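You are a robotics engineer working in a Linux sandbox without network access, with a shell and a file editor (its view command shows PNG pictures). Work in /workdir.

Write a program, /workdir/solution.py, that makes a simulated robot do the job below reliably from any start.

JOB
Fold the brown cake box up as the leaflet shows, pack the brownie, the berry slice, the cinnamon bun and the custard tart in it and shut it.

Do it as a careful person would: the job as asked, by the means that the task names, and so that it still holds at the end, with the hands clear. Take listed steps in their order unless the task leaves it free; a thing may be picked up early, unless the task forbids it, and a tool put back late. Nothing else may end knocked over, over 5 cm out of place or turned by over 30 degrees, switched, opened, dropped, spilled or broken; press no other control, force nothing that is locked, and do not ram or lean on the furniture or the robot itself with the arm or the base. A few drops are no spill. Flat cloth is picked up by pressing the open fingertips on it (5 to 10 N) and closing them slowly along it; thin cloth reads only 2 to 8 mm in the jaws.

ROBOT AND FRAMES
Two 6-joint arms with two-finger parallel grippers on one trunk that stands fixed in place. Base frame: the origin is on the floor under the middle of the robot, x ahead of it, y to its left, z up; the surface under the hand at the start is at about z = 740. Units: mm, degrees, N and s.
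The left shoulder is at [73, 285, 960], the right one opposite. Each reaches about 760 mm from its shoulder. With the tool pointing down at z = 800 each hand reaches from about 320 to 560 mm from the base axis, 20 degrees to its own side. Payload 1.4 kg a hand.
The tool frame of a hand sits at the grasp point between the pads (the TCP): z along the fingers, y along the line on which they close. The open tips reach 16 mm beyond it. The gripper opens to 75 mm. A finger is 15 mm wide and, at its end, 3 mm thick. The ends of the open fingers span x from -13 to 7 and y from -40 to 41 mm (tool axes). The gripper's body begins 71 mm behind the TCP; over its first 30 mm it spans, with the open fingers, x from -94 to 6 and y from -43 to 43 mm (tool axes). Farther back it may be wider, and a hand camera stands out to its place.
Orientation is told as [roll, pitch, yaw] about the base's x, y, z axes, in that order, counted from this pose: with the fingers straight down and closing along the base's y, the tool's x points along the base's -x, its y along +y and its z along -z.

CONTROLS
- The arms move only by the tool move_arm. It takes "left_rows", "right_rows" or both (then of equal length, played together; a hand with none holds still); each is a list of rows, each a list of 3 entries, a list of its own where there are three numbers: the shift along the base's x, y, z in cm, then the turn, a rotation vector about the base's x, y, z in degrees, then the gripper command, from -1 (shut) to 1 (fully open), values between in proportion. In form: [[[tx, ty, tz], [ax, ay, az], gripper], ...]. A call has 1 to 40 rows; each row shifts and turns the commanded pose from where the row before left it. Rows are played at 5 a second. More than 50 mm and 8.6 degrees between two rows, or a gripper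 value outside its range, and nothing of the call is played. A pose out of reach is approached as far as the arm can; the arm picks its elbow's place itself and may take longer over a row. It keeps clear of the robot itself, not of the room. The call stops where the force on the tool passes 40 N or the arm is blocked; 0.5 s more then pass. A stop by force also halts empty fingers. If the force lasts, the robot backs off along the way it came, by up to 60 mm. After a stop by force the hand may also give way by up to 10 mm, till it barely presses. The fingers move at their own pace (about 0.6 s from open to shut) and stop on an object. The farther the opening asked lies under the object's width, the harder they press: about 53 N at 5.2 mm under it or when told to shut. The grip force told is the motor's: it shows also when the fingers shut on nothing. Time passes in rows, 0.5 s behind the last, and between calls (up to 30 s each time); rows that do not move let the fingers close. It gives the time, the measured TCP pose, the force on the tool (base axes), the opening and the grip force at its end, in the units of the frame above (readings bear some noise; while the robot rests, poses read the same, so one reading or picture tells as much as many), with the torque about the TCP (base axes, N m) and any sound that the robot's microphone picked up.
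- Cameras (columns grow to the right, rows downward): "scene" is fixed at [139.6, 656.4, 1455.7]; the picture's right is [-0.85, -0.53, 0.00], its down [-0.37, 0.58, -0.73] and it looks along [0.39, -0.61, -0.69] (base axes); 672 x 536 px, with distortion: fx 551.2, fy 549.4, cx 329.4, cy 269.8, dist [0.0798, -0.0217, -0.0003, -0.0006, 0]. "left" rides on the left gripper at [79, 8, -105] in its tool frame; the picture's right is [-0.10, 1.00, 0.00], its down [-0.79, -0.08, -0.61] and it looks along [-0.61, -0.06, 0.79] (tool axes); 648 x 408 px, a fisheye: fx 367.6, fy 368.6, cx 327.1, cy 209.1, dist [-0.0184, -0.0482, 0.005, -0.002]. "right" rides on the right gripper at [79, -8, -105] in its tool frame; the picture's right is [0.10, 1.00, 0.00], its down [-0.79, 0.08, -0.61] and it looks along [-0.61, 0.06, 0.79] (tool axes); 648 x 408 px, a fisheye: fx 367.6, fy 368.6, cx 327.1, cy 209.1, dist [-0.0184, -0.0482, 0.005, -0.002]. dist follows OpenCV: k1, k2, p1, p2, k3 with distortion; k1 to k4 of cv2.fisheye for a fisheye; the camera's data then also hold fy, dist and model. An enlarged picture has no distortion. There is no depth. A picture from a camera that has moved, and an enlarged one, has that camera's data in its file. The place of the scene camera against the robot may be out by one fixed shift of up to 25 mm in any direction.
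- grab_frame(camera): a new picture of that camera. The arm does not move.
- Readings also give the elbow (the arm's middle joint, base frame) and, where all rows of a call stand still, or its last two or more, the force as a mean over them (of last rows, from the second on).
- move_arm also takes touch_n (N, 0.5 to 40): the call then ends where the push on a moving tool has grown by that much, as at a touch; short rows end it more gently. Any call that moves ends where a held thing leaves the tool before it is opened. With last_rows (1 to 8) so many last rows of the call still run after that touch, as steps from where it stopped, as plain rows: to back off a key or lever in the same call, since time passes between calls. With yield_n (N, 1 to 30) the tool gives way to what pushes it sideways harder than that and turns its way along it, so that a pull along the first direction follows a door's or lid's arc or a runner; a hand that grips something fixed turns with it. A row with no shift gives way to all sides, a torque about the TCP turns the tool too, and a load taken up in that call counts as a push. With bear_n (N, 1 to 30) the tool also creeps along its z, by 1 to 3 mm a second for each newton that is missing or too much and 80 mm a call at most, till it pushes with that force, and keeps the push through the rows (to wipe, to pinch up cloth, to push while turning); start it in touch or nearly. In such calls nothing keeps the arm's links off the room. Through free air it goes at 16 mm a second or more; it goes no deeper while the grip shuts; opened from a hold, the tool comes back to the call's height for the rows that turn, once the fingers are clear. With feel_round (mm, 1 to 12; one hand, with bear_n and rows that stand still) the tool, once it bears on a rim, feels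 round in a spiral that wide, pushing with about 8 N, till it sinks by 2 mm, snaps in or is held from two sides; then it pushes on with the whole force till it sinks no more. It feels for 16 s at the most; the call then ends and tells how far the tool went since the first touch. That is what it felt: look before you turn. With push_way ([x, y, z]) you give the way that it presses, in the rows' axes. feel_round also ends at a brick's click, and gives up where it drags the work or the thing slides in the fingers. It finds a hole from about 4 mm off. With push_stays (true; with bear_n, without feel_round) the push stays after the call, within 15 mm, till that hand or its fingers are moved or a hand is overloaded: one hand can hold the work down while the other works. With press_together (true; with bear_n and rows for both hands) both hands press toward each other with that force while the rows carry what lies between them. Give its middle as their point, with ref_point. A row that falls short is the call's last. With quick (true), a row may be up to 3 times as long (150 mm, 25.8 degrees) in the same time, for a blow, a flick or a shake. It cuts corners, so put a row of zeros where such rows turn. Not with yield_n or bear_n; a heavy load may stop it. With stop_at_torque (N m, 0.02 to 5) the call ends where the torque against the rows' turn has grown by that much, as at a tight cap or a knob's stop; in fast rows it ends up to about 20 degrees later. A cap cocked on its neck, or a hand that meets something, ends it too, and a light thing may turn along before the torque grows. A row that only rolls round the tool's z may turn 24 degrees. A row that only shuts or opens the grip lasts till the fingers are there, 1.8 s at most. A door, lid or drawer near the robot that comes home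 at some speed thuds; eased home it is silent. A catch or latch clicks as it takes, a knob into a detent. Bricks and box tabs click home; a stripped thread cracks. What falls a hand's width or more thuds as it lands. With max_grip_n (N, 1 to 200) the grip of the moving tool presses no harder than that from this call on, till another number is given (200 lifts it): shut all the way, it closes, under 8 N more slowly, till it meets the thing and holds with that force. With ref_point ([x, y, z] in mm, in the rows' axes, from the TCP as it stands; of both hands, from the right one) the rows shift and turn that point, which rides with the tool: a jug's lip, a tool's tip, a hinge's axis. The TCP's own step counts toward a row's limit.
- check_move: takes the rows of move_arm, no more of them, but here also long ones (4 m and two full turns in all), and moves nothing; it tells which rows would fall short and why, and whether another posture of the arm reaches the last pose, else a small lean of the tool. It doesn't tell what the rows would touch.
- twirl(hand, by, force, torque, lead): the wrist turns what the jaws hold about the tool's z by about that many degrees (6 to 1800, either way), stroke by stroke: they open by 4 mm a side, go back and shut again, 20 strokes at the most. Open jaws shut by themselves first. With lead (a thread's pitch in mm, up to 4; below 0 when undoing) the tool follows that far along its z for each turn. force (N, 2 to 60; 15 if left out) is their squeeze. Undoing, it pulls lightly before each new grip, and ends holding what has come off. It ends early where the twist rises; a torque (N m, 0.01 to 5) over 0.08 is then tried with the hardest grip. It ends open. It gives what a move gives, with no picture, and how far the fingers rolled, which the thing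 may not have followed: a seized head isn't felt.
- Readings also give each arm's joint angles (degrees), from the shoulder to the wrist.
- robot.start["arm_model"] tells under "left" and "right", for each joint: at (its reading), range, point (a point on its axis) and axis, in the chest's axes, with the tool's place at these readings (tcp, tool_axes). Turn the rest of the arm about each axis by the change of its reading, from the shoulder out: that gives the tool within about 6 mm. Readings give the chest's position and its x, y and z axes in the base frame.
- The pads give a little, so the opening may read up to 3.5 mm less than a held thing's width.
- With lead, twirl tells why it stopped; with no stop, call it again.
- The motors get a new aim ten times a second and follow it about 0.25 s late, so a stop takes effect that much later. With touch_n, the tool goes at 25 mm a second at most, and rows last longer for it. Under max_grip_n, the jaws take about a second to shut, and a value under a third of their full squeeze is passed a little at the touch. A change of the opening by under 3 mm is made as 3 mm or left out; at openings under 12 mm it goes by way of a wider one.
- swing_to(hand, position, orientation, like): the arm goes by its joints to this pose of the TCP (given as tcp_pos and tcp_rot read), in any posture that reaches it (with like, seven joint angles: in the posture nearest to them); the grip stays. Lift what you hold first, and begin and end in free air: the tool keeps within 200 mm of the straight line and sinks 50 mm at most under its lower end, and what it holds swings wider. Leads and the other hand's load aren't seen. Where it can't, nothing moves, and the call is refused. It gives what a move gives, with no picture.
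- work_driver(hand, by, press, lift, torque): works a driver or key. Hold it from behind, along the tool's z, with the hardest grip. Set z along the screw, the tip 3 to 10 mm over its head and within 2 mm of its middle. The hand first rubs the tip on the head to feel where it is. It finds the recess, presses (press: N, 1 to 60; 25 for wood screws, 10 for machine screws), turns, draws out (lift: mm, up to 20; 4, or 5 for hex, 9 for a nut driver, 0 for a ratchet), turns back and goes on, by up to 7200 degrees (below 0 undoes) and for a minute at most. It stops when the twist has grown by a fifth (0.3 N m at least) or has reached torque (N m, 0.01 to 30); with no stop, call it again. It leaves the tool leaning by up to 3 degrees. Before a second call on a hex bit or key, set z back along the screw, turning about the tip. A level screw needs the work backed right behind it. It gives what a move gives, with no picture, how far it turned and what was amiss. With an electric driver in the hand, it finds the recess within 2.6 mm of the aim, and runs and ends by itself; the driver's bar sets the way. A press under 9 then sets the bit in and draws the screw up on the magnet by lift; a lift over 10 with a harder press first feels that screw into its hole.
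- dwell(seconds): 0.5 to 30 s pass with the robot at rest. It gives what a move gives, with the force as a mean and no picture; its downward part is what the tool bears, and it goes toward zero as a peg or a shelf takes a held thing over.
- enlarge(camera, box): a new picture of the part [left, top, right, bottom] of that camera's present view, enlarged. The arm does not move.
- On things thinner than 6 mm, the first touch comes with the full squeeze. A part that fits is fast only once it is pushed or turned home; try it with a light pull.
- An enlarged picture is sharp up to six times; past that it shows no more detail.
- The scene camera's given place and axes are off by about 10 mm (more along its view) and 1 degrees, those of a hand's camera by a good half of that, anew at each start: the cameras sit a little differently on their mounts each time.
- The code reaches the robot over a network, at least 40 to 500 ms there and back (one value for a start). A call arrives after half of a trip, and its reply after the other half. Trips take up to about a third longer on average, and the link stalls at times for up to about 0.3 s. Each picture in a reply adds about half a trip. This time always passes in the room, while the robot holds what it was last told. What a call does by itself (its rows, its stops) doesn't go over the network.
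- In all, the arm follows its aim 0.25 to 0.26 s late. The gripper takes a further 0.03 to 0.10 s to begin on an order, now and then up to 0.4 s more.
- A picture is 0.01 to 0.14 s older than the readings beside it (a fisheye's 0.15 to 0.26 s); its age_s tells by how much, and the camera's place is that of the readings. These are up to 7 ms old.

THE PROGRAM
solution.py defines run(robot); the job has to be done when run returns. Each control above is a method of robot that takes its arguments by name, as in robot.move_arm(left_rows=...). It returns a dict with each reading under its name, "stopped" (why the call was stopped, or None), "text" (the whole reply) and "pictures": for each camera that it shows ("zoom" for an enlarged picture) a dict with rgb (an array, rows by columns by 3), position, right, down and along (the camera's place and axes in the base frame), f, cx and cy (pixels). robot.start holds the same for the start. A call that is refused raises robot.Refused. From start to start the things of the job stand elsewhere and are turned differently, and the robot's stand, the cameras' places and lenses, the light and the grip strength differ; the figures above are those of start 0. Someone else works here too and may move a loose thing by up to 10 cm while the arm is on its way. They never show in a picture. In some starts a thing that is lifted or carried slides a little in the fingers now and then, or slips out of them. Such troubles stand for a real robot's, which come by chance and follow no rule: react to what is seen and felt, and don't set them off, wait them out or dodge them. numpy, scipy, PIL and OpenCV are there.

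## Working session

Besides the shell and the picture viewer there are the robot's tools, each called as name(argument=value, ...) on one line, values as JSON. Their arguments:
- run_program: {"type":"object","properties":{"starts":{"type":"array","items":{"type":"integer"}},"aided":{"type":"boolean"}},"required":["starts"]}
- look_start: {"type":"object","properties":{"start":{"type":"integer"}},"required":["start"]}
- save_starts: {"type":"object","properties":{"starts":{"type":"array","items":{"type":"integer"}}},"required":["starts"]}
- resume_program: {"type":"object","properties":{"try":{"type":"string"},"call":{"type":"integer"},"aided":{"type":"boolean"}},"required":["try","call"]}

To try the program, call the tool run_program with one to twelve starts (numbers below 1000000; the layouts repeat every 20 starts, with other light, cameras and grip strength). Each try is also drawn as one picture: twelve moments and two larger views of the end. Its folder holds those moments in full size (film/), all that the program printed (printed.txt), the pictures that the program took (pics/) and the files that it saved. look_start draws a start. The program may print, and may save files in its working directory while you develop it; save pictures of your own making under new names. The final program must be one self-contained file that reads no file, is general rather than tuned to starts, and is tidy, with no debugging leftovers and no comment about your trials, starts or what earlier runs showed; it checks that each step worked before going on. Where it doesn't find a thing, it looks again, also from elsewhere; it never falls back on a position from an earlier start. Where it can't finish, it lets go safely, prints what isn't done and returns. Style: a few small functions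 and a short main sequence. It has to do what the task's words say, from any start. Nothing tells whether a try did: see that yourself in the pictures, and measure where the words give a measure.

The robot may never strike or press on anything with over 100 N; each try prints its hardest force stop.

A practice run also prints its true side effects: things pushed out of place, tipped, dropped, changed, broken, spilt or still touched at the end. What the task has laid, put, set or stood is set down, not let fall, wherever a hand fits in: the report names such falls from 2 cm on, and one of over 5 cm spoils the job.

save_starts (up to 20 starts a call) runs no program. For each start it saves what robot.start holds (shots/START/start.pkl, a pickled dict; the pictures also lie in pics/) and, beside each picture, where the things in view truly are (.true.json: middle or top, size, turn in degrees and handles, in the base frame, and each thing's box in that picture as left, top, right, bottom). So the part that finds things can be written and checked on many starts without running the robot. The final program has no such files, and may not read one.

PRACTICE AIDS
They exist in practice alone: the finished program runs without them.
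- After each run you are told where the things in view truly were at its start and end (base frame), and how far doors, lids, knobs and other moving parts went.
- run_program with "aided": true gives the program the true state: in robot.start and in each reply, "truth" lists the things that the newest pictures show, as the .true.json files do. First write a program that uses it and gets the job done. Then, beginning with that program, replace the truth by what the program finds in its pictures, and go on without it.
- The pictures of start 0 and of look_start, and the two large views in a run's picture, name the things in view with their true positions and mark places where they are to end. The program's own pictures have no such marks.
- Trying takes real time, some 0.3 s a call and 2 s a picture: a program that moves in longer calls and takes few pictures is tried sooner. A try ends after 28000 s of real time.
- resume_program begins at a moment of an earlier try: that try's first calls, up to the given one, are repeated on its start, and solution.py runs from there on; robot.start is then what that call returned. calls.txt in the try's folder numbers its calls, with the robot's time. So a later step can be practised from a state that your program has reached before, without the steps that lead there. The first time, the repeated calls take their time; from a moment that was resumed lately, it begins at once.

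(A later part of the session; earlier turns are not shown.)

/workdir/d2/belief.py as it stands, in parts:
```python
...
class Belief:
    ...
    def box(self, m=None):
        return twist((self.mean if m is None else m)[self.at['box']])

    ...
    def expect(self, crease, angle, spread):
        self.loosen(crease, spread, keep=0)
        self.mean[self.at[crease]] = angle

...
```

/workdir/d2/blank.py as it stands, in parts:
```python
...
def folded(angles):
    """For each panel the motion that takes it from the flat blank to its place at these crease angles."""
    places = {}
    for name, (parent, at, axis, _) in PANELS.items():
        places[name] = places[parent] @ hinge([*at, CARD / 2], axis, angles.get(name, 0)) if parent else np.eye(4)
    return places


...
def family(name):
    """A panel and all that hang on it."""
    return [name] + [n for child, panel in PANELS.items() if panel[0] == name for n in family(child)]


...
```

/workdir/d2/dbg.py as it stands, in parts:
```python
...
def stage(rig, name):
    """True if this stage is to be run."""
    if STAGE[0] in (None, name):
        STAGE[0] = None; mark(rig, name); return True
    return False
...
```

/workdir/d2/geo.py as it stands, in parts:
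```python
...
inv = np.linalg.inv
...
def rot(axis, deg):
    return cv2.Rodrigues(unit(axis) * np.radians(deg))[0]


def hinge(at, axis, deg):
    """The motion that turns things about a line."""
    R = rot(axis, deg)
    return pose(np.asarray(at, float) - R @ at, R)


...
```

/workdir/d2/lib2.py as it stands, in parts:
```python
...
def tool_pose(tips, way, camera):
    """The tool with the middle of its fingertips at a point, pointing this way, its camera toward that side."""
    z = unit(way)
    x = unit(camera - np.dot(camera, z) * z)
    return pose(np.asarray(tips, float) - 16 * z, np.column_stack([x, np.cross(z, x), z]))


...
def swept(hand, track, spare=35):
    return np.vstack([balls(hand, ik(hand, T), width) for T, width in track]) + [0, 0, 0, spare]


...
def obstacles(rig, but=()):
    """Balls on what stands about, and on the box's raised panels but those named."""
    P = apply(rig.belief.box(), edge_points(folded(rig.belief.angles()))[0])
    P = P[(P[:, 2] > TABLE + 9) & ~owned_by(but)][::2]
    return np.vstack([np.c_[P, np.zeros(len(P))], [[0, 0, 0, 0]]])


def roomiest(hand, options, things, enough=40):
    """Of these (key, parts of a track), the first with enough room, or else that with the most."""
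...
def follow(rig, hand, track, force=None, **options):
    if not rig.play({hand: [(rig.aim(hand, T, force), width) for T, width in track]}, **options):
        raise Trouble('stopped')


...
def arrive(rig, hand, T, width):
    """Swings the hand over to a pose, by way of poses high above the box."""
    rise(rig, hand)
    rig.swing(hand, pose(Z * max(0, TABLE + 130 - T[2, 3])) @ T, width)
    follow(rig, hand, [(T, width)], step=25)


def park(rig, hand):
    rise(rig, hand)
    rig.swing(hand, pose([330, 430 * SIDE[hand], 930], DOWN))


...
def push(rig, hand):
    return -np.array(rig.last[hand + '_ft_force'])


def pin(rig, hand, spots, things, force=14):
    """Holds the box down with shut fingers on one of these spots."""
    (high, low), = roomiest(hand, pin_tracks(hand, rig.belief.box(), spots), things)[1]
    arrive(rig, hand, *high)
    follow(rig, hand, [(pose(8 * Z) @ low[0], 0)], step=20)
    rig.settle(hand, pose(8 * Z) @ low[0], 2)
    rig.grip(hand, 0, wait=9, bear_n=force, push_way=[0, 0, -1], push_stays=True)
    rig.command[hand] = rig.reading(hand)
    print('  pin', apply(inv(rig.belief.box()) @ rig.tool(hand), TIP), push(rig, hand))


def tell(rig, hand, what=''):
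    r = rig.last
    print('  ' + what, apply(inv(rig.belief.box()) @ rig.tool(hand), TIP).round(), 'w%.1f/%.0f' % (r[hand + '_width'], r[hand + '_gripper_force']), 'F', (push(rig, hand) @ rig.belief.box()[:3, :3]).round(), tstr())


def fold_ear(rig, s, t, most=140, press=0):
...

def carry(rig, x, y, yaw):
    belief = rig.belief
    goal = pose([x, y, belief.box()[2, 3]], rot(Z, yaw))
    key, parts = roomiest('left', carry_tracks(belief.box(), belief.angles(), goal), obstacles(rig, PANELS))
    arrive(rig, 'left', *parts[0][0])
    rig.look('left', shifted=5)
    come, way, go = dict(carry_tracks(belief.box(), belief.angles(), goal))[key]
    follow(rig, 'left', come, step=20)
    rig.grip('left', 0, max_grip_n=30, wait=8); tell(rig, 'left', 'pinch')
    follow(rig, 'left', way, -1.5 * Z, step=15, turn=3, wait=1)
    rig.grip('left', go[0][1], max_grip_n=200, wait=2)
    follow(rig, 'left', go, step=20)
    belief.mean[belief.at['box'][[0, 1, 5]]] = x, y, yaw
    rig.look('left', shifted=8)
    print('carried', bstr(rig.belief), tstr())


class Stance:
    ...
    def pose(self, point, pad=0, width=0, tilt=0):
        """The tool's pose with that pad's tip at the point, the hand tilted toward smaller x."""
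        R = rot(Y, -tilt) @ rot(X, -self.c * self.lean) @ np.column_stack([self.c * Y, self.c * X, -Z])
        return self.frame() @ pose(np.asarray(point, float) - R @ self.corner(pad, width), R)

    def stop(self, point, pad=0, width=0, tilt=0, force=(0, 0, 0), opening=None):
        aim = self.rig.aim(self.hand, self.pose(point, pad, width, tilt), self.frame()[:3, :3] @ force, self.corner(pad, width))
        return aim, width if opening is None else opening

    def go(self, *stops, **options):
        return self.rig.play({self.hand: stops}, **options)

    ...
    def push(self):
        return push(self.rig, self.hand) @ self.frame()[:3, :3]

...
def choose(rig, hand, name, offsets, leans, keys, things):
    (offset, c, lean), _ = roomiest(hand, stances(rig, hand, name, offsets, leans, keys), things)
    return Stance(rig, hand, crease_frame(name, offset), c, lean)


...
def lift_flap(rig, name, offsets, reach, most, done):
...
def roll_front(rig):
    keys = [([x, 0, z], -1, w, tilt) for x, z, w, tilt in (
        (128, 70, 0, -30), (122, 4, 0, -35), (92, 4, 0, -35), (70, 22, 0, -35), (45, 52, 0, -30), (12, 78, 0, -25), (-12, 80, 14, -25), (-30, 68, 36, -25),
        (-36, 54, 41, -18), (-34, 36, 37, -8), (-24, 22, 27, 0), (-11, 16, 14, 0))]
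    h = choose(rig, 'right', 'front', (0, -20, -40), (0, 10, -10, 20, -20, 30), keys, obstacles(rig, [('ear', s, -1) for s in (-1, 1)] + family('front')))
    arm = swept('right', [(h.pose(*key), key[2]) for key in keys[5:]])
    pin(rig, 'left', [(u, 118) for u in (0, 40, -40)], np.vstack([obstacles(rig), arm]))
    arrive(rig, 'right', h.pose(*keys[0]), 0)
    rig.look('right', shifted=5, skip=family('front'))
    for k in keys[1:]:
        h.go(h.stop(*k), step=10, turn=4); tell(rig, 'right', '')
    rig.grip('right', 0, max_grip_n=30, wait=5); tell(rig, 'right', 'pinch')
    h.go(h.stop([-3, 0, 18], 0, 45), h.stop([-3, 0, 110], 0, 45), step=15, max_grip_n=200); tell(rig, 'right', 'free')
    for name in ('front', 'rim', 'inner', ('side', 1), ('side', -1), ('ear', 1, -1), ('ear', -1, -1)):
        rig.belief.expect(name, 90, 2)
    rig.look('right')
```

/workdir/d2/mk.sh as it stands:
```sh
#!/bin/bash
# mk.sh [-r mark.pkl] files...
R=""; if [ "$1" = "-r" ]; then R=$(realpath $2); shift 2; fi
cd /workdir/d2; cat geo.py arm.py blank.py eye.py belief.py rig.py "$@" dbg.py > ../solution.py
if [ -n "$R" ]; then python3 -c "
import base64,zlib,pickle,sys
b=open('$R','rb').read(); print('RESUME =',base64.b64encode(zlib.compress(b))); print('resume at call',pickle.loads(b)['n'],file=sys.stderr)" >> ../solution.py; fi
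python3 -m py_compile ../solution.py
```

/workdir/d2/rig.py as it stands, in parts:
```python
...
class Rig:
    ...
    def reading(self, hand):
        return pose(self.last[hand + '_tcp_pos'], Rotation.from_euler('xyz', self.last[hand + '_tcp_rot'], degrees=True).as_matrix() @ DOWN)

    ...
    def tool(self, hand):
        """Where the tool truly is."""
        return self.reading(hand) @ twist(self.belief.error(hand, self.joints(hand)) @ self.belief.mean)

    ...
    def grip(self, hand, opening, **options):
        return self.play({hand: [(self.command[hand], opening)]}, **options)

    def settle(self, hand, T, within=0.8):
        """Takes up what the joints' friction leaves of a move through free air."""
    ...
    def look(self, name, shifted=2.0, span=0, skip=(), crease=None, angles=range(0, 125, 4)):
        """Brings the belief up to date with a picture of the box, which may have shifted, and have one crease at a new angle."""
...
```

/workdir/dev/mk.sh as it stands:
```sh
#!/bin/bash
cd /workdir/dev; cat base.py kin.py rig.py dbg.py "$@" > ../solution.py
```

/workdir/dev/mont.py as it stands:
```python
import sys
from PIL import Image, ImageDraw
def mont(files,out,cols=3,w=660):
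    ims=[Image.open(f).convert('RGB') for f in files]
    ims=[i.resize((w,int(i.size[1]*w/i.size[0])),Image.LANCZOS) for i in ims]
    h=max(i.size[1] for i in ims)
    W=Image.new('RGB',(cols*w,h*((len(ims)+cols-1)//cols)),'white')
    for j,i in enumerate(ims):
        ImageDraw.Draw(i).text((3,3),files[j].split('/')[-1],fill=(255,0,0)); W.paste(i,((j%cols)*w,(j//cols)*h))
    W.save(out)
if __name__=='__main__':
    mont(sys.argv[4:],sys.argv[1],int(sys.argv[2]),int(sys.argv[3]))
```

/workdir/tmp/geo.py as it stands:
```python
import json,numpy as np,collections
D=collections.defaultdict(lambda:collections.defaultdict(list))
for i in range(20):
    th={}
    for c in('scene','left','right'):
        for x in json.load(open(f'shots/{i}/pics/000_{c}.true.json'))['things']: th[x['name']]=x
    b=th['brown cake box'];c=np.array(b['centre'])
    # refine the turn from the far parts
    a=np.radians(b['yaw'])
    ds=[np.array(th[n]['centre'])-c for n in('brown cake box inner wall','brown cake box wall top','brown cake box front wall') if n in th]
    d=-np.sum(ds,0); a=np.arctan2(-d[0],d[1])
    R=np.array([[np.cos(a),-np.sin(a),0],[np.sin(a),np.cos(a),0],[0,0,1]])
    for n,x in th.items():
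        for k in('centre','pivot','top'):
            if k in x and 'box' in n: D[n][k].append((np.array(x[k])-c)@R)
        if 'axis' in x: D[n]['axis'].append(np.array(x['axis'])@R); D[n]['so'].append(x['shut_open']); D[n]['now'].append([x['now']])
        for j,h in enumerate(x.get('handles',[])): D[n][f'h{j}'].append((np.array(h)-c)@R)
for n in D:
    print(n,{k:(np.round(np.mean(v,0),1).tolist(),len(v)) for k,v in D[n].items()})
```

View /workdir/tmp/leaf0.png

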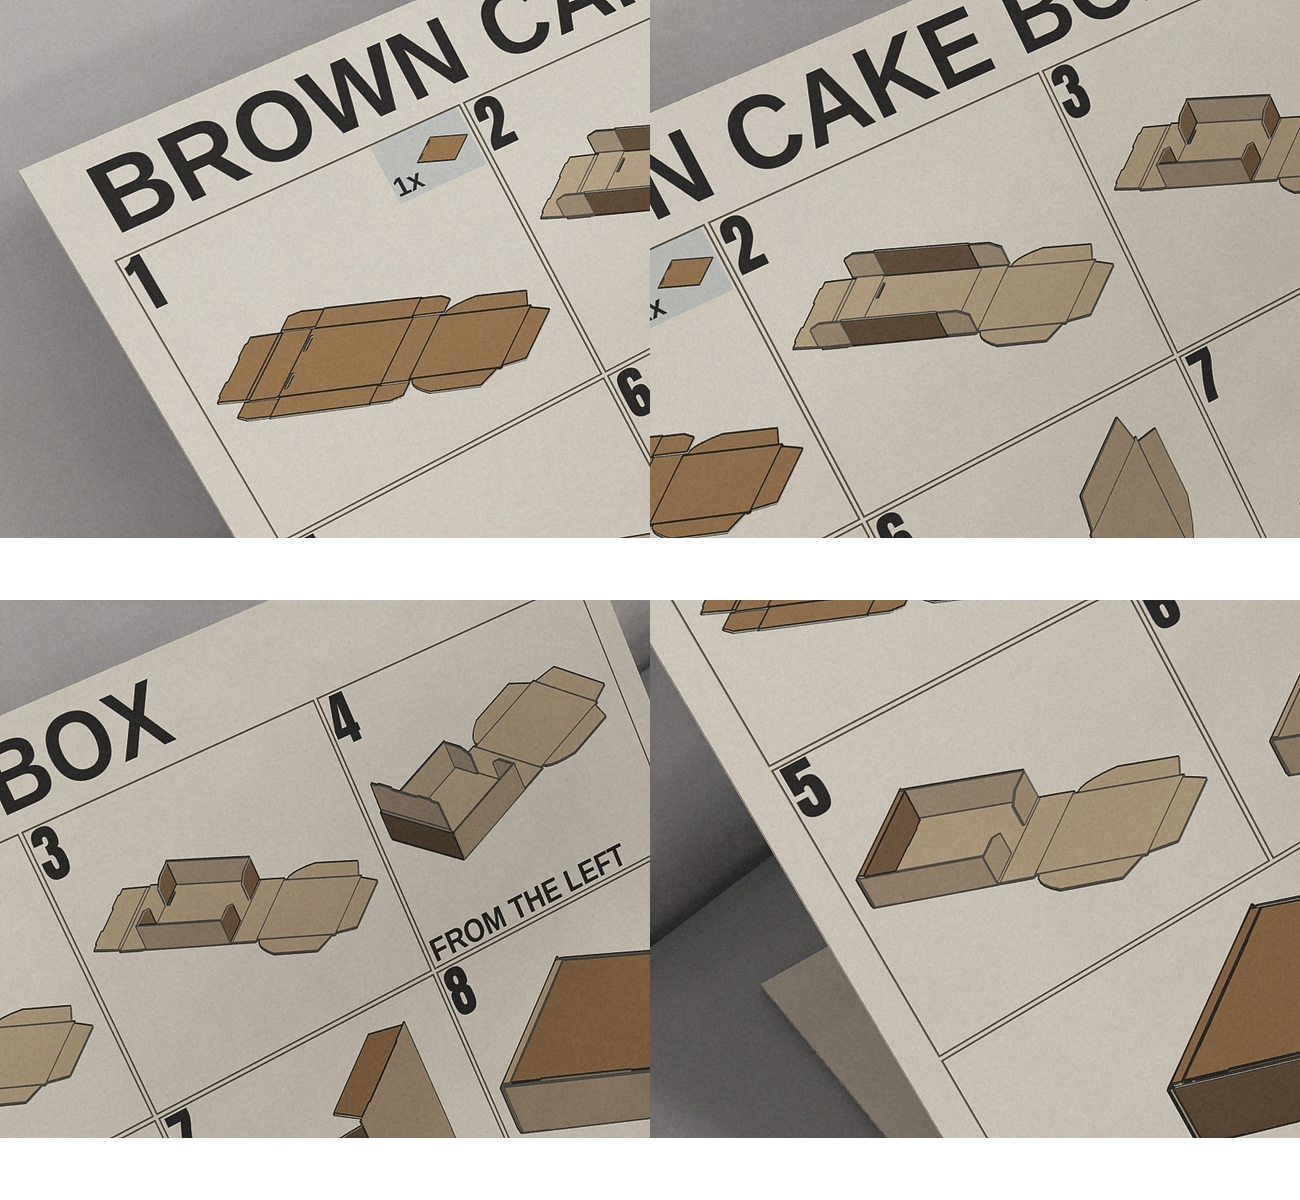

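View /workdir/runs/037_start30/film/11_319s.png

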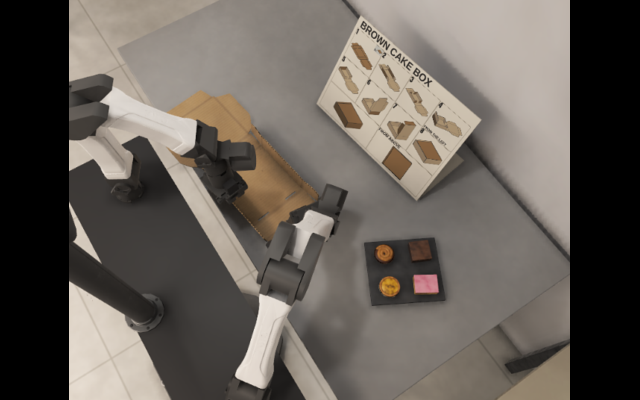

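```bash
cd /workdir; cat > d2/e9.py <<'EOF'


def trial(rig):
    global VERBOSE
    VERBOSE = False
    if stage(rig, 'c'):
        park(rig, 'right')
        rig.belief.expect(('side', 1), 85, 3); rig.belief.expect(('side', -1), 81, 3)
        rig.look('left', shifted=8)
        carry(rig, 372, 255, 0)
        for s, t in ((1, -1), (-1, -1), (1, 1), (-1, 1)):
            fold_ear(rig, s, t, 140, press=6)
    if stage(rig, 'e'):
        carry(rig, 360, 170, 8)
        lift_flap(rig, 'rim', (0,), 54.6, 36, lambda held: held > 35)
    if stage(rig, 'f'):
        roll_front(rig)
    if stage(rig, 'g'): pass
EOF
d2/mk.sh -r runs/037_start30/mark_c.pkl lib2.py e9.py
```

```text
resume at call 213
```

resume_program(try="runs/037_start30", call=213, aided=true)

```text
start 30: the program ran to its end; ended at 531 s after 112 calls; force stops 1, the hardest at 43 N; side effects: cake box is still touched; cake box left back ear is still touched; picture: runs/038_start30/film.png
truly, at the start (base frame, mm): brown cake box middle [368.0, 164.0, 741.0], turned 2.0 degrees; brownie middle [612.0, -214.0, 759.0], turned -116.0 degrees; brown cake box inside top [368.0, 166.0, 743.0], turned 2.0 degrees; berry slice middle [570.0, -293.0, 759.0], turned -122.0 degrees; cinnamon bun middle [529.0, -170.0, 761.0], turned -99.0 degrees; custard tart middle [488.0, -248.0, 759.0], turned -119.0 degrees; brown cake box front wall middle [372.0, 47.0, 741.0], turned to -0.0 degrees (shut 90.0, open 0.0); brown cake box left front ear middle [260.0, 43.0, 741.0], turned to -0.0 degrees (shut 90.0, open 0.0); brown cake box wall top middle [373.0, 18.0, 741.0], turned to -0.0 degrees (shut 90.0, open 0.0); brown cake box left side middle [256.0, 160.0, 741.0], turned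 to 0.0 degrees (shut 90.0, open 0.0); brown cake box inner wall middle [374.0, -10.0, 741.0], turned to -0.0 degrees (shut 90.0, open 0.0); brown cake box right front ear middle [484.0, 51.0, 741.0], turned to -0.0 degrees (shut 90.0, open 0.0); brown cake box right side middle [480.0, 168.0, 741.0], turned to 0.0 degrees (shut 90.0, open 0.0); brown cake box back wall middle [364.0, 282.0, 741.0], turned to -0.0 degrees (shut 90.0, open 0.0); brown cake box left back ear middle [252.0, 277.0, 741.0], turned to 0.0 degrees (shut 90.0, open 0.0); brown cake box right back ear middle [476.0, 285.0, 741.0], turned to 0.0 degrees (shut 90.0, open 0.0)
truly, at the end (base frame, mm): brown cake box middle [353.0, 292.0, 741.0], turned 5.0 degrees; brownie middle [612.0, -214.0, 759.0], turned -116.0 degrees; brown cake box inside top [353.0, 294.0, 743.0], turned 5.0 degrees; berry slice middle [570.0, -293.0, 759.0], turned -122.0 degrees; cinnamon bun middle [529.0, -170.0, 761.0], turned -99.0 degrees; custard tart middle [488.0, -248.0, 759.0], turned -119.0 degrees; brown cake box right side middle [442.0, 300.0, 767.0], turned to 83.6 degrees (shut 90.0, open 0.0); brown cake box left side middle [261.0, 284.0, 766.0], turned to 76.4 degrees (shut 90.0, open 0.0); brown cake box right front ear middle [424.0, 199.0, 770.0], turned to 68.7 degrees (shut 90.0, open 0.0); brown cake box front wall middle [363.0, 175.0, 743.0], turned to 4.0 degrees (shut 90.0, open 0.0); brown cake box left front ear middle [296.0, 189.0, 773.0], turned to 70.9 degrees (shut 90.0, open 0.0); brown cake box left back ear middle [274.0, 352.0, 771.0], turned to 139.0 degrees (shut 90.0, open 0.0); brown cake box inner wall middle [368.0, 119.0, 753.0], turned to 3.5 degrees (shut 90.0,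 open 0.0); brown cake box right back ear middle [408.0, 396.0, 770.0], turned to 67.8 degrees (shut 90.0, open 0.0); brown cake box back wall middle [343.0, 409.0, 741.0], turned to -0.0 degrees (shut 90.0, open 0.0); brown cake box wall top middle [366.0, 147.0, 746.0], turned to 7.8 degrees (shut 90.0, open 0.0)
truly, parts that move: brown cake box front wall turns from 90 (shut) to 0 (open) degrees: -0 at the start, -0.1 to 20.1 on the way, 4 at the end; brown cake box left front ear turns from 90 (shut) to 0 (open) degrees: -0 at the start, -9.7 to 138.3 on the way, 70.9 at the end; brown cake box wall top turns from 90 (shut) to 0 (open) degrees: -0 at the start, -0 to 24.6 on the way, 7.8 at the end; brown cake box left side turns from 90 (shut) to 0 (open) degrees: 0 at the start, 0 to 141.3 on the way, 76.4 at the end; brown cake box inner wall turns from 90 (shut) to 0 (open) degrees: -0 at the start, -0.1 to 15.2 on the way, 3.5 at the end; brown cake box right front ear turns from 90 (shut) to 0 (open) degrees: -0 at the start, -21.9 to 132.4 on the way, 68.7 at the end; brown cake box right side turns from 90 (shut) to 0 (open) degrees: 0 at the start, 0 to 146.5 on the way, 83.6 at the end; brown cake box back wall turns from 90 (shut) to 0 (open) degrees: -0 at the start, -0.5 to 2.6 on the way, -0 at the end
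, 1)
  pinch [ 89. 123.  32.] w2.3/29 F [ 2.  1. -1.] T[393 262 742 -5.0 ear++=-1]
  half [ 57. 100.  31.] w2.3/29 F [ 2. -0. -4.] T[398 256 741 -2.0 ear++=66]
  most [67. 62. 31.] w2.3/29 F [-1.  0. -6.] T[405 249 742 3.0 ear++=131]
  off [ 56.  94. 100.] w26.2/0 F [1. 0. 2.] T[407 251 742 4.0 ear++=69]
B[400 252 740.0 4.5 ear++=70] T[407 251 742 4.0 ]
  plan left room 62 (80, 0, -1)
  pinch [-90. 116.  31.] w2.3/28 F [-0.  0. -0.] T[409 251 742 4.0 ]
  half [-65.  96.  35.] w2.3/28 F [ 1.  0. -8.] T[404 246 741 1.0 ear-+=66]
  most [-74.  64.  34.] w2.3/29 F [ -1.   2. -10.] T[402 244 741 0.0 ear-+=136]
  off [-76.  92. 102.] w26.5/0 F [-0. -0.  1.] T[401 245 742 0.0 ear-+=70]
B[397 247 739.0 0.8 side-=78 ear-+=70] T[401 245 742 0.0 ]
== mark e call 269 443s T[401 245 742 0.0 ]
  plan left room 59 (0, -1, 25, 1)
  pinch [-86.  26.  25.] w2.3/28 F [ 1.  1. -1.] T[405 244 742 0.0 side-=86]
carried B[365 167 738.7 6.8 ] T[369 168 742 7.0 side-=82]
  plan left room 5 (0, -1, 20)
1.02 0.99 -0.01 0.88 0.38 1.06 0.30 1.02 0.20 1.02 0.29 0.96 0.59 n15 lv-1.6 F3,-29 t-2.0 z-2.6 w67/10 sh0.6 a0 | 19(-15,63;1,-26) 8(-9,44;-4,-15) rest 8
== mark f call 304 497s T[369 169 742 7.0 rim=8 inner=3]
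  plan right room 40 (-40, -1, 0)
  plan left room 28 (45, (0, 118), -35, 90)
  pin [  7.4 107.2   2.5] [  1.8  -0.9 -13.1]
   [ -41. -223.   -4.] w0.0/42 F [ -1.  17. -30.] T[370 168 742 7.0 ]
  ! 514 ['stopped in row 3: the force at 43 N']
   [ -43. -220.   -1.] w0.0/0 F [ 1.  1. -5.] T[370 168 742 7.0 ]
   [ -40. -168.   16.] w0.0/0 F [0. 0. 1.] T[371 194 742 6.0 rim=11 inner=5]
   [ -41. -145.   44.] w0.0/0 F [-0.  2.  1.] T[366 209 744 6.0 tilt2 rim=17 inner=9 front=8 ear-+=82]
   [ -42. -113.   72.] w0.0/0 F [ 2.  3. -0.] T[364 222 746 6.0 tilt3 rim=25 inner=14 front=17 ear-+=96 back=3]
   [-40. -95.  72.] w13.8/0 F [-1.  2. -0.] T[365 244 745 6.0 tilt2 front=20 ear-+=116]
   [-40. -86.  56.] w35.6/0 F [3. 3. 0.] T[360 270 742 4.0 tilt1 rim=20 inner=12 side-=79 ear-+=132 side+=84]
   [-40. -81.  45.] w40.7/0 F [ 3.  3. -0.] T[357 287 742 5.0 rim=17 front=15 ear-+=139 back=0]
   [-38. -78.  31.] w36.8/0 F [ 2.  3. -1.] T[356 287 742 5.0 rim=10 inner=4 front=5]
   [-38. -83.  20.] w26.7/0 F [ 3.  2. -0.] T[356 287 742 5.0 side-=77]
   [-40. -90.  11.] w13.8/0 F [-2. -2.  1.] T[355 287 741 5.0 ]
  pinch [-38. -90.  13.] w0.0/42 F [ 1.  0. -0.] T[355 287 741 5.0 ]
  free [-36. -91. 106.] w45.3/0 F [-1. -1. -0.] T[353 292 741 5.0 ]
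== mark g call 325 530s T[353 292 741 5.0 ]
```

```bash
cd /workdir; head -32 runs/038_start30/printed.txt; ls runs/038_start30; python3 dev/mont.py tmp/a.png 3 640 $(ls runs/038_start30/v*.jpg | tail -9)
```

```text
== mark c call 213 318s T[357 191 742 8.0 side-=81 ear+-=-7 side+=86 ear++=-7]
  plan left room 45 (0, -1, -25, 1)
  pinch [-88. -25.  26.] w2.3/29 F [ 0. -0. -1.] T[358 189 742 7.0 side-=86]
carried B[373 256 740.5 0.1 side-=81 side+=86] T[379 255 742 -1.0 side-=81]
  plan left room 33 (88, 0, 1)
  pinch [  89. -124.   31.] w2.3/29 F [ 0.  0. -2.] T[381 255 742 -1.0 ear+-=-0]
  half [  56. -102.   32.] w2.3/29 F [ 2.  1. -4.] T[381 255 742 -1.0 ear+-=69 side+=88]
  most [ 64. -61.  32.] w2.3/29 F [ 0.  1. -5.] T[389 264 741 -6.0 ear+-=132]
  off [ 56. -95. 101.] w26.5/0 F [1. 1. 1.] T[389 263 742 -7.0 ear+-=69 side+=86]
B[382 261 740.3 -5.9 ear+-=70] T[389 263 742 -7.0 ]
  plan left room 61 (88, 0, -1)
  pinch [ -84. -117.   31.] w2.3/28 F [-0. -1.  1.] T[392 263 742 -6.0 side-=88]
  half [-57. -98.  31.] w2.3/28 F [ 1. -0. -4.] T[392 263 742 -6.0 ear--=68]
  most [-65. -66.  31.] w2.3/28 F [-3. -2. -5.] T[392 263 742 -6.0 ear--=138]
  off [-61. -94. 100.] w26.5/0 F [-1.  0.  2.] T[390 263 742 -6.0 ear--=72 side-=81]
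B[383 262 740.4 -5.3 ear--=71] T[390 263 742 -6.0 ]
  plan left room 55 (88, 0, 1)
  pinch [ 89. 123.  32.] w2.3/29 F [ 2.  1. -1.] T[393 262 742 -5.0 ear++=-1]
  half [ 57. 100.  31.] w2.3/29 F [ 2. -0. -4.] T[398 256 741 -2.0 ear++=66]
  most [67. 62. 31.] w2.3/29 F [-1.  0. -6.] T[405 249 742 3.0 ear++=131]
  off [ 56.  94. 100.] w26.2/0 F [1. 0. 2.] T[407 251 742 4.0 ear++=69]
B[400 252 740.0 4.5 ear++=70] T[407 251 742 4.0 ]
  plan left room 62 (80, 0, -1)
  pinch [-90. 116.  31.] w2.3/28 F [-0.  0. -0.] T[409 251 742 4.0 ]
  half [-65.  96.  35.] w2.3/28 F [ 1.  0. -8.] T[404 246 741 1.0 ear-+=66]
  most [-74.  64.  34.] w2.3/29 F [ -1.   2. -10.] T[402 244 741 0.0 ear-+=136]
  off [-76.  92. 102.] w26.5/0 F [-0. -0.  1.] T[401 245 742 0.0 ear-+=70]
B[397 247 739.0 0.8 side-=78 ear-+=70] T[401 245 742 0.0 ]
== mark e call 269 443s T[401 245 742 0.0 ]
  plan left room 59 (0, -1, 25, 1)
  pinch [-86.  26.  25.] w2.3/28 F [ 1.  1. -1.] T[405 244 742 0.0 side-=86]
carried B[365 167 738.7 6.8 ] T[369 168 742 7.0 side-=82]
calls.txt
film
film.png
log.pkl
mark_c.pkl
mark_e.pkl
mark_f.pkl
mark_g.pkl
pics
printed.txt
solution.py
v002_left.jpg
v005_left.jpg
v011_left.jpg
v014_left.jpg
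v022_left.jpg
v025_left.jpg
v033_left.jpg
v036_left.jpg
v044_left.jpg
v047_left.jpg
v055_left.jpg
v058_left.jpg
v064_left.jpg
v068_left.jpg
v090_left.jpg
v097_right.jpg
v111_right.jpg
```

View /workdir/tmp/a.png

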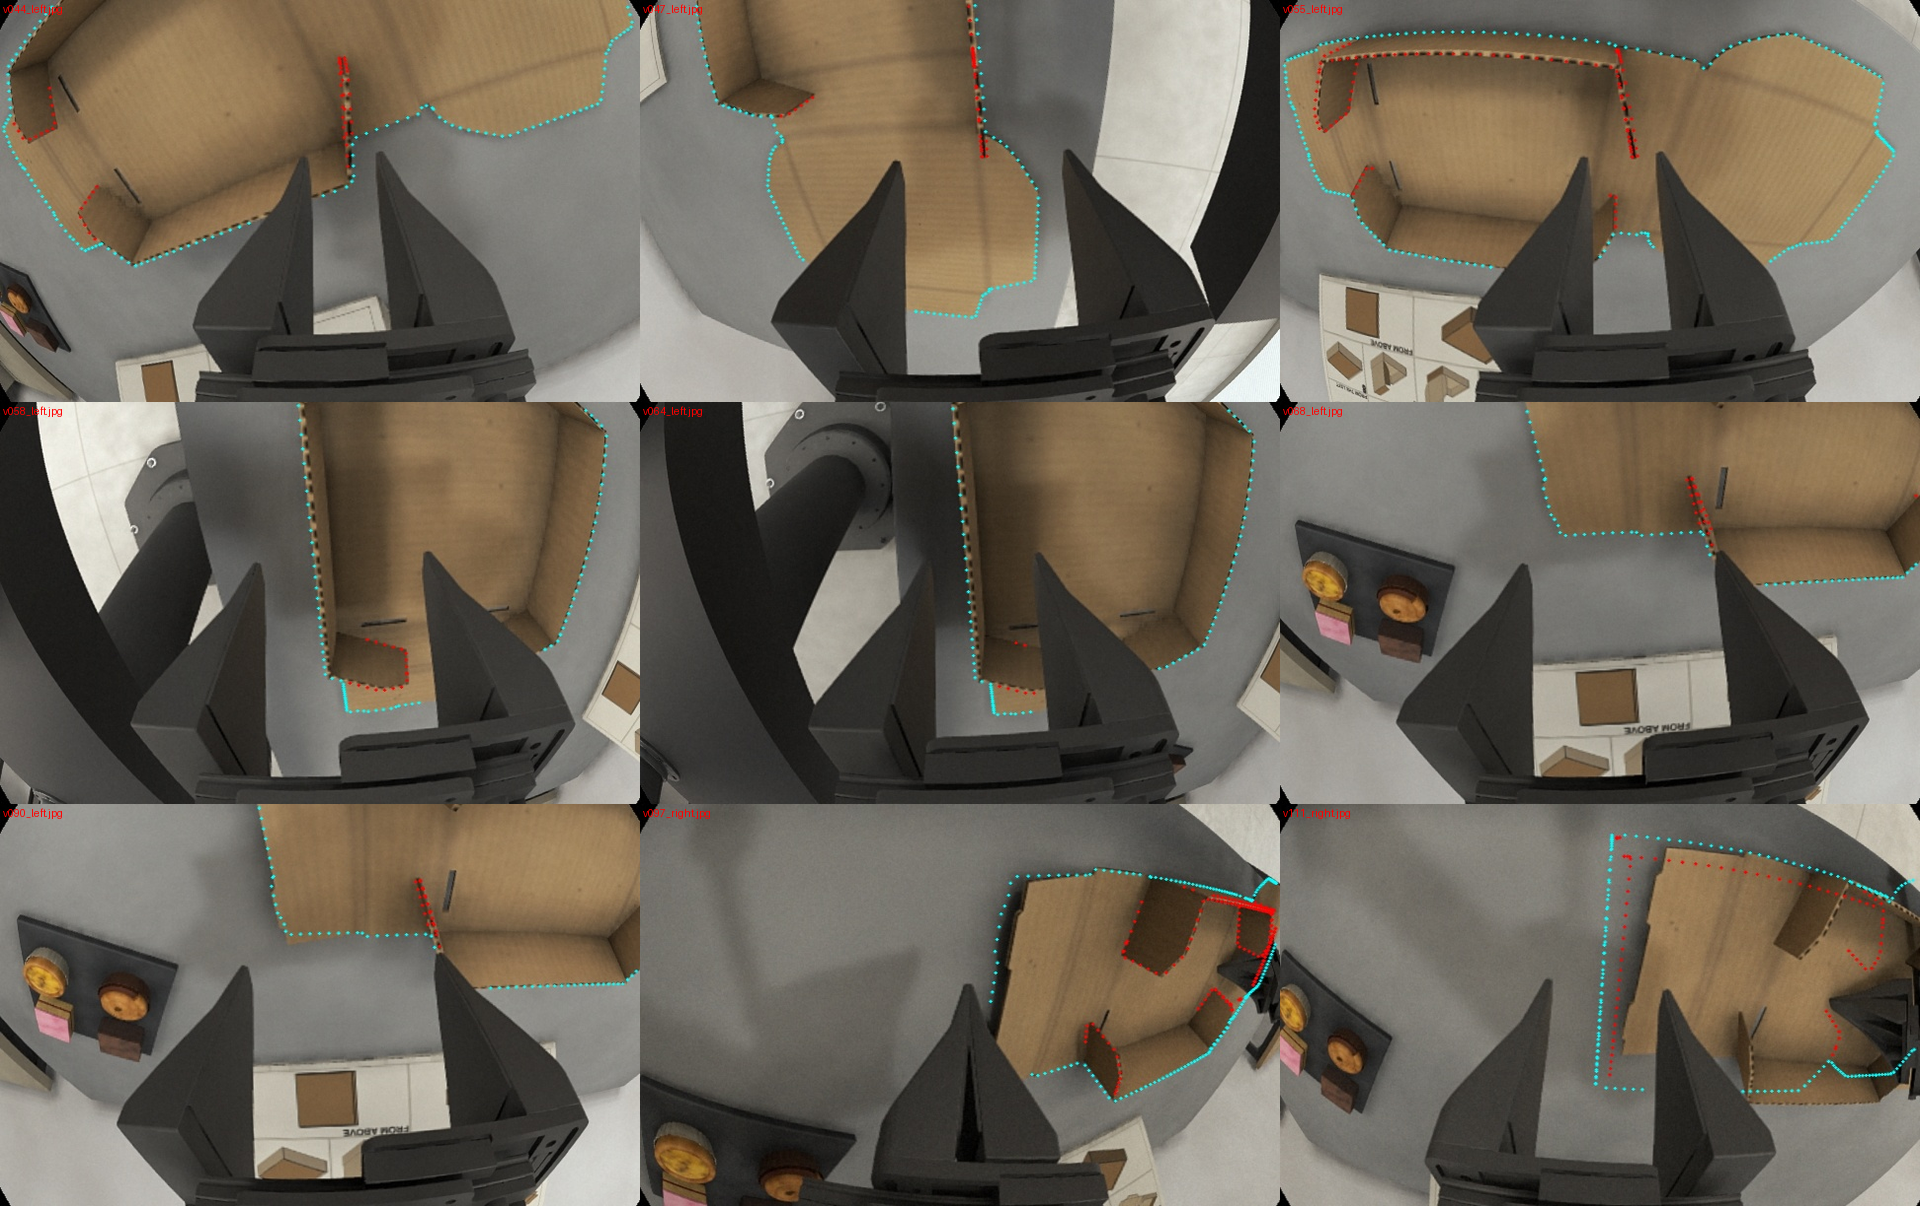

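```bash
cd /workdir
python3 - <<'EOF'
import re
s=open('d2/lib2.py').read()
s=s.replace("""    follow(rig, hand, [(T, width)], step=25)


def park""","""    follow(rig, hand, [(T, width)], step=25)
    rig.command[hand] = rig.reading(hand)


def park""")
s=s.replace("""    rig.settle(hand, pose(8 * Z) @ low[0], 2)
    rig.grip(hand, 0, wait=9, bear_n=force, push_way=[0, 0, -1], push_stays=True)
    rig.command[hand] = rig.reading(hand)
""","""    rig.settle(hand, pose(8 * Z) @ low[0], 2)
    for _ in range(8):
        pressed = -push(rig, hand)[2]
        if pressed > force - 4:
            break
        rig.go(hand, pose(Z * (rig.tool(hand) - low[0])[2, 3]) @ low[0], force=-min(force, pressed + 10) * Z, step=8)
""")
s=s.replace("def carry(rig, x, y, yaw):","def carry(rig, x, y, yaw, tip=0):")
s=s.replace("""    follow(rig, 'left', way, -1.5 * Z, step=15, turn=3, wait=1)
""","""    follow(rig, 'left', way, -1.5 * Z, step=15, turn=3, wait=1)
    if tip:
        rig.grip('left', 0, max_grip_n=200, wait=1)
        arc = [(goal @ hinge([0, -91.5, 0], X, a) @ inv(goal) @ way[-1][0], 0) for a in np.linspace(0, tip, 8)]
        for part in (arc[:4], arc[4:], arc[::-1]):
            follow(rig, 'left', part, -4 * Z, step=15, turn=4); tell(rig, 'left', 'tip')
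""")
s=s.replace("""        h.go(h.stop(*k), step=10, turn=4); tell(rig, 'right', '')""","""        ok = h.go(h.stop(*k), step=10, turn=4); tell(rig, 'right', '')
        if not ok:
            return""")
s=s.replace("(128, 70, 0, -30), (122, 4, 0, -35), (92, 4, 0, -35)","(128, 70, 0, -30), (122, 7, 0, -35), (92, 7, 0, -35)")
open('d2/lib2.py','w').write(s)
EOF
cat > d2/e9.py <<'EOF'


def trial(rig):
    global VERBOSE
    VERBOSE = False
    if stage(rig, 'e'):
        carry(rig, 360, 170, 8, 36)
    if stage(rig, 'f'):
        roll_front(rig)
    if stage(rig, 'g'): pass
EOF
d2/mk.sh -r runs/038_start30/mark_e.pkl lib2.py e9.py
```

```text
resume at call 269
```

resume_program(try="runs/038_start30", call=269, aided=true)

```text
start 30: the program ran to its end; ended at 507 s after 36 calls; force stops 0; side effects: cake box back is still touched; cake box inner is still touched; picture: runs/039_start30/film.png
truly, at the start (base frame, mm): brown cake box middle [368.0, 164.0, 741.0], turned 2.0 degrees; brownie middle [612.0, -214.0, 759.0], turned -116.0 degrees; brown cake box inside top [368.0, 166.0, 743.0], turned 2.0 degrees; berry slice middle [570.0, -293.0, 759.0], turned -122.0 degrees; cinnamon bun middle [529.0, -170.0, 761.0], turned -99.0 degrees; custard tart middle [488.0, -248.0, 759.0], turned -119.0 degrees; brown cake box front wall middle [372.0, 47.0, 741.0], turned to -0.0 degrees (shut 90.0, open 0.0); brown cake box left front ear middle [260.0, 43.0, 741.0], turned to -0.0 degrees (shut 90.0, open 0.0); brown cake box wall top middle [373.0, 18.0, 741.0], turned to -0.0 degrees (shut 90.0, open 0.0); brown cake box left side middle [256.0, 160.0, 741.0], turned to 0.0 degrees (shut 90.0, open 0.0); brown cake box inner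 wall middle [374.0, -10.0, 741.0], turned to -0.0 degrees (shut 90.0, open 0.0); brown cake box right front ear middle [484.0, 51.0, 741.0], turned to -0.0 degrees (shut 90.0, open 0.0); brown cake box right side middle [480.0, 168.0, 741.0], turned to 0.0 degrees (shut 90.0, open 0.0); brown cake box back wall middle [364.0, 282.0, 741.0], turned to -0.0 degrees (shut 90.0, open 0.0); brown cake box left back ear middle [252.0, 277.0, 741.0], turned to 0.0 degrees (shut 90.0, open 0.0); brown cake box right back ear middle [476.0, 285.0, 741.0], turned to 0.0 degrees (shut 90.0, open 0.0)
truly, at the end (base frame, mm): brown cake box middle [371.0, 182.0, 745.0], turned 4.0 degrees; brownie middle [612.0, -214.0, 759.0], turned -116.0 degrees; brown cake box inside top [371.0, 184.0, 746.0], turned 4.0 degrees; berry slice middle [570.0, -293.0, 759.0], turned -122.0 degrees; cinnamon bun middle [529.0, -170.0, 761.0], turned -99.0 degrees; custard tart middle [488.0, -248.0, 759.0], turned -119.0 degrees; brown cake box back wall middle [362.0, 299.0, 741.0], turned to 2.1 degrees (shut 90.0, open 0.0); brown cake box inner wall middle [378.0, 94.0, 831.0], turned to 3.4 degrees (shut 90.0, open 0.0); brown cake box wall top middle [378.0, 89.0, 803.0], turned to 9.9 degrees (shut 90.0, open 0.0); brown cake box left back ear middle [291.0, 276.0, 776.0], turned to 69.7 degrees (shut 90.0, open 0.0); brown cake box right back ear middle [434.0, 287.0, 775.0], turned to 68.2 degrees (shut 90.0, open 0.0); brown cake box left front ear middle [307.0, 90.0, 784.0], turned to 89.6 degrees (shut 90.0, open 0.0); brown cake box front wall middle [378.0, 90.0, 774.0], turned to 85.4 degrees (shut 90.0, open 0.0); brown cake box lid middle [354.0, 411.0, 741.0], turned to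 0.0 degrees (shut 90.0, open 0.0); brown cake box right front ear middle [446.0, 101.0, 782.0], turned to 90.1 degrees (shut 90.0, open 0.0); brown cake box left side middle [274.0, 176.0, 768.0], turned to 64.9 degrees (shut 90.0, open 0.0)
truly, parts that move: brown cake box front wall turns from 90 (shut) to 0 (open) degrees: -0 at the start, -0 to 115.6 on the way, 85.4 at the end; brown cake box left front ear turns from 90 (shut) to 0 (open) degrees: -0 at the start, -0.9 to 156.7 on the way, 89.6 at the end; brown cake box wall top turns from 90 (shut) to 0 (open) degrees: -0 at the start, -0 to 20.2 on the way, 9.9 at the end; brown cake box left side turns from 90 (shut) to 0 (open) degrees: 0 at the start, 0 to 88.2 on the way, 64.9 at the end; brown cake box inner wall turns from 90 (shut) to 0 (open) degrees: -0 at the start, -0 to 12.7 on the way, 3.4 at the end; brown cake box right front ear turns from 90 (shut) to 0 (open) degrees: -0 at the start, -7 to 156.9 on the way, 90.1 at the end; brown cake box right side turns from 90 (shut) to 0 (open) degrees: 0 at the start, 0 to 88.3 on the way, 81.7 at the end; brown cake box back wall turns from 90 (shut) to 0 (open) degrees: -0 at the start, -2.2 to 2.1 on the way, 2.1 at the end
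== mark e call 269 443s T[401 245 742 0.0 ear-+=70 side-=80 ear++=68 ear--=72 side+=86 ear+-=69]
  plan left room 59 (0, -1, 25, 1)
  pinch [-87.  26.  26.] w2.3/29 F [-0.  0. -2.] T[405 244 741 -1.0 side-=86]
  tip [-126.  -79.   54.] w2.1/55 F [ 0. -2. -2.] T[369 158 763 7.0 tilt13 back=-2 front=13]
  tip [-120. -105.   86.] w2.3/55 F [ 2. -2. -3.] T[375 143 790 9.0 tilt30 side+=82 front=28 rim=2]
  tip [-127.  -60.   29.] w2.1/55 F [-1.  4. -9.] T[368 169 745 7.0 tilt2 back=2 front=10]
carried B[364 169 738.9 6.7 side-=78 ear--=71 ear-+=70 side+=87 ear+-=70 ear++=70] T[368 169 742 7.0 side-=82 back=-0]
== mark f call 282 472s T[368 169 742 7.0 ]
  plan right room 43 (-40, -1, 0)
  plan left room 28 (45, (0, 118), -35, 90)
  pin [ -3.1 118.5   2.2] [  4.   -2.9 -14.3]
   [ -40. -214.    6.] w0.0/43 F [ 1.  0. -1.] T[372 164 741 6.0 ]
   [ -41. -190.    2.] w0.0/42 F [ 1.  5. -2.] T[372 164 741 6.0 front=8 rim=0]
   [ -46. -180.    8.] w0.0/42 F [1. 8. 0.] T[371 171 741 5.0 front=11]
   [ -48. -154.   43.] w0.0/43 F [ 1.  8. -3.] T[371 182 741 4.0 front=18 rim=13 inner=13]
   [ -43. -109.   74.] w0.0/43 F [ 2.  3. -1.] T[371 182 744 4.0 tilt2 side-=77 ear--=75 front=46 ear+-=74 rim=20 inner=10]
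   [-42. -91.  74.] w13.8/0 F [ 2.  3. -2.] T[371 182 741 4.0 side-=74 ear--=83 front=70 ear+-=83 rim=16 inner=8]
   [-41. -82.  59.] w35.6/0 F [ 1.  2. -2.] T[371 182 741 4.0 ear--=92 front=90 ear+-=92 rim=13 inner=5]
   [-42. -79.  53.] w40.5/0 F [  1.   8. -11.] T[371 182 741 4.0 ear--=117 front=96 ear+-=120]
   [-42. -69.  51.] w36.3/0 F [ -2.   7. -23.] T[371 182 741 4.0 side-=69 ear--=150 front=105 ear+-=152 rim=19]
   [-45. -66.  45.] w27.6/1 F [ -2.   3. -30.] T[371 182 741 4.0 side-=66 ear--=152 front=108]
   [-44. -59.  44.] w14.0/3 F [ -2.  -0. -34.] T[371 182 741 4.0 side-=63]
  pinch [-43. -49.  43.] w0.0/14 F [  2.  -3. -30.] T[371 182 741 4.0 side-=56 ear--=157 front=116 ear+-=157]
  free [-40. -88. 105.] w44.6/0 F [-2. -2.  1.] T[371 182 745 4.0 tilt2 side-=65 back=2 ear--=90 front=85 ear+-=90 rim=10]
== mark g call 305 506s T[371 182 745 4.0 tilt2 ]
```

```bash
cd /workdir
cat > d2/e9.py <<'EOF'


def hold_tracks(box, s, angle):
    for lean in (0, 20, 35, 50):
        for v in (10, 35, 55):
            for c in (-1, 1):
                T = box @ folded({('side', s): angle})['side', s] @ tool_pose([s * 110, v, 1.5], rot(Z, s * lean) @ (-s * X), c * Y)
                yield (lean, v, c), [[(pose(70 * Z) @ T, 50), (T, 50)]]


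def press(rig, hand, T, force):
    for _ in range(8):
        pressed = -push(rig, hand)[2]
        if pressed > force - 4:
            break
        rig.go(hand, pose(Z * (rig.tool(hand) - T)[2, 3]) @ T, force=-min(force, pressed + 10) * Z, step=8)


def roll_front(rig):
    keys = [([x, 0, z], -1, w, tilt) for x, z, w, tilt in (
        (125, 70, 0, -40), (118, 10, 0, -50), (92, 9, 0, -50), (80, 30, 0, -50), (58, 60, 0, -40), (28, 78, 0, -30), (0, 83, 0, -20), (-24, 77, 28, -10), (-33, 66, 38, -5),
        (-36, 55, 41, 0), (-35, 42, 39, 0), (-29, 29, 32, 0), (-20, 21, 23, 0), (-11, 18, 14, 0))]
    h = choose(rig, 'right', 'front', (0, 20, -20), (0, 10, -10, 20, -20, 30), keys, obstacles(rig, [('ear', s, -1) for s in (-1, 1)] + family('front')))
    arm = swept('right', [(h.pose(*key), key[2]) for key in keys[5:]])
    key, _ = roomiest('left', hold_tracks(rig.belief.box(), -1, 93), np.vstack([obstacles(rig, family(('side', -1))), arm]), 15)
    come, = dict(hold_tracks(rig.belief.box(), -1, 93))[key]
    arrive(rig, 'left', *come[0])
    rig.look('left', shifted=5)
    come, = dict(hold_tracks(rig.belief.box(), -1, 93))[key]
    follow(rig, 'left', come, step=20)
    rig.grip('left', 0, max_grip_n=200, wait=3)
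    press(rig, 'left', come[1][0], 16); tell(rig, 'left', 'hold')
    rig.belief.expect(('side', -1), 92, 2)
    arrive(rig, 'right', h.pose(*keys[0]), 0)
    rig.look('right', shifted=5)
    for k in keys[1:]:
        ok = h.go(h.stop(*k), step=10, turn=4); tell(rig, 'right', '')
        if not ok:
            return
    rig.grip('right', 0, max_grip_n=30, wait=5); tell(rig, 'right', 'pinch')
    h.go(h.stop([-3, 0, 18], 0, 45), h.stop([-3, 0, 110], 0, 45), step=15, max_grip_n=200); tell(rig, 'right', 'free')
    for name in ('front', 'rim', 'inner', ('side', 1), ('side', -1), ('ear', 1, -1), ('ear', -1, -1)):
        rig.belief.expect(name, 90, 2)
    rig.look('right')


def trial(rig):
    global VERBOSE
    VERBOSE = False
    if stage(rig, 'e'):
        carry(rig, 360, 170, 8, 48)
        rig.belief.expect('front', 15, 4)
    if stage(rig, 'f'):
        roll_front(rig)
    if stage(rig, 'g'): pass
EOF
d2/mk.sh -r runs/038_start30/mark_e.pkl lib2.py e9.py
```

```text
resume at call 269
```

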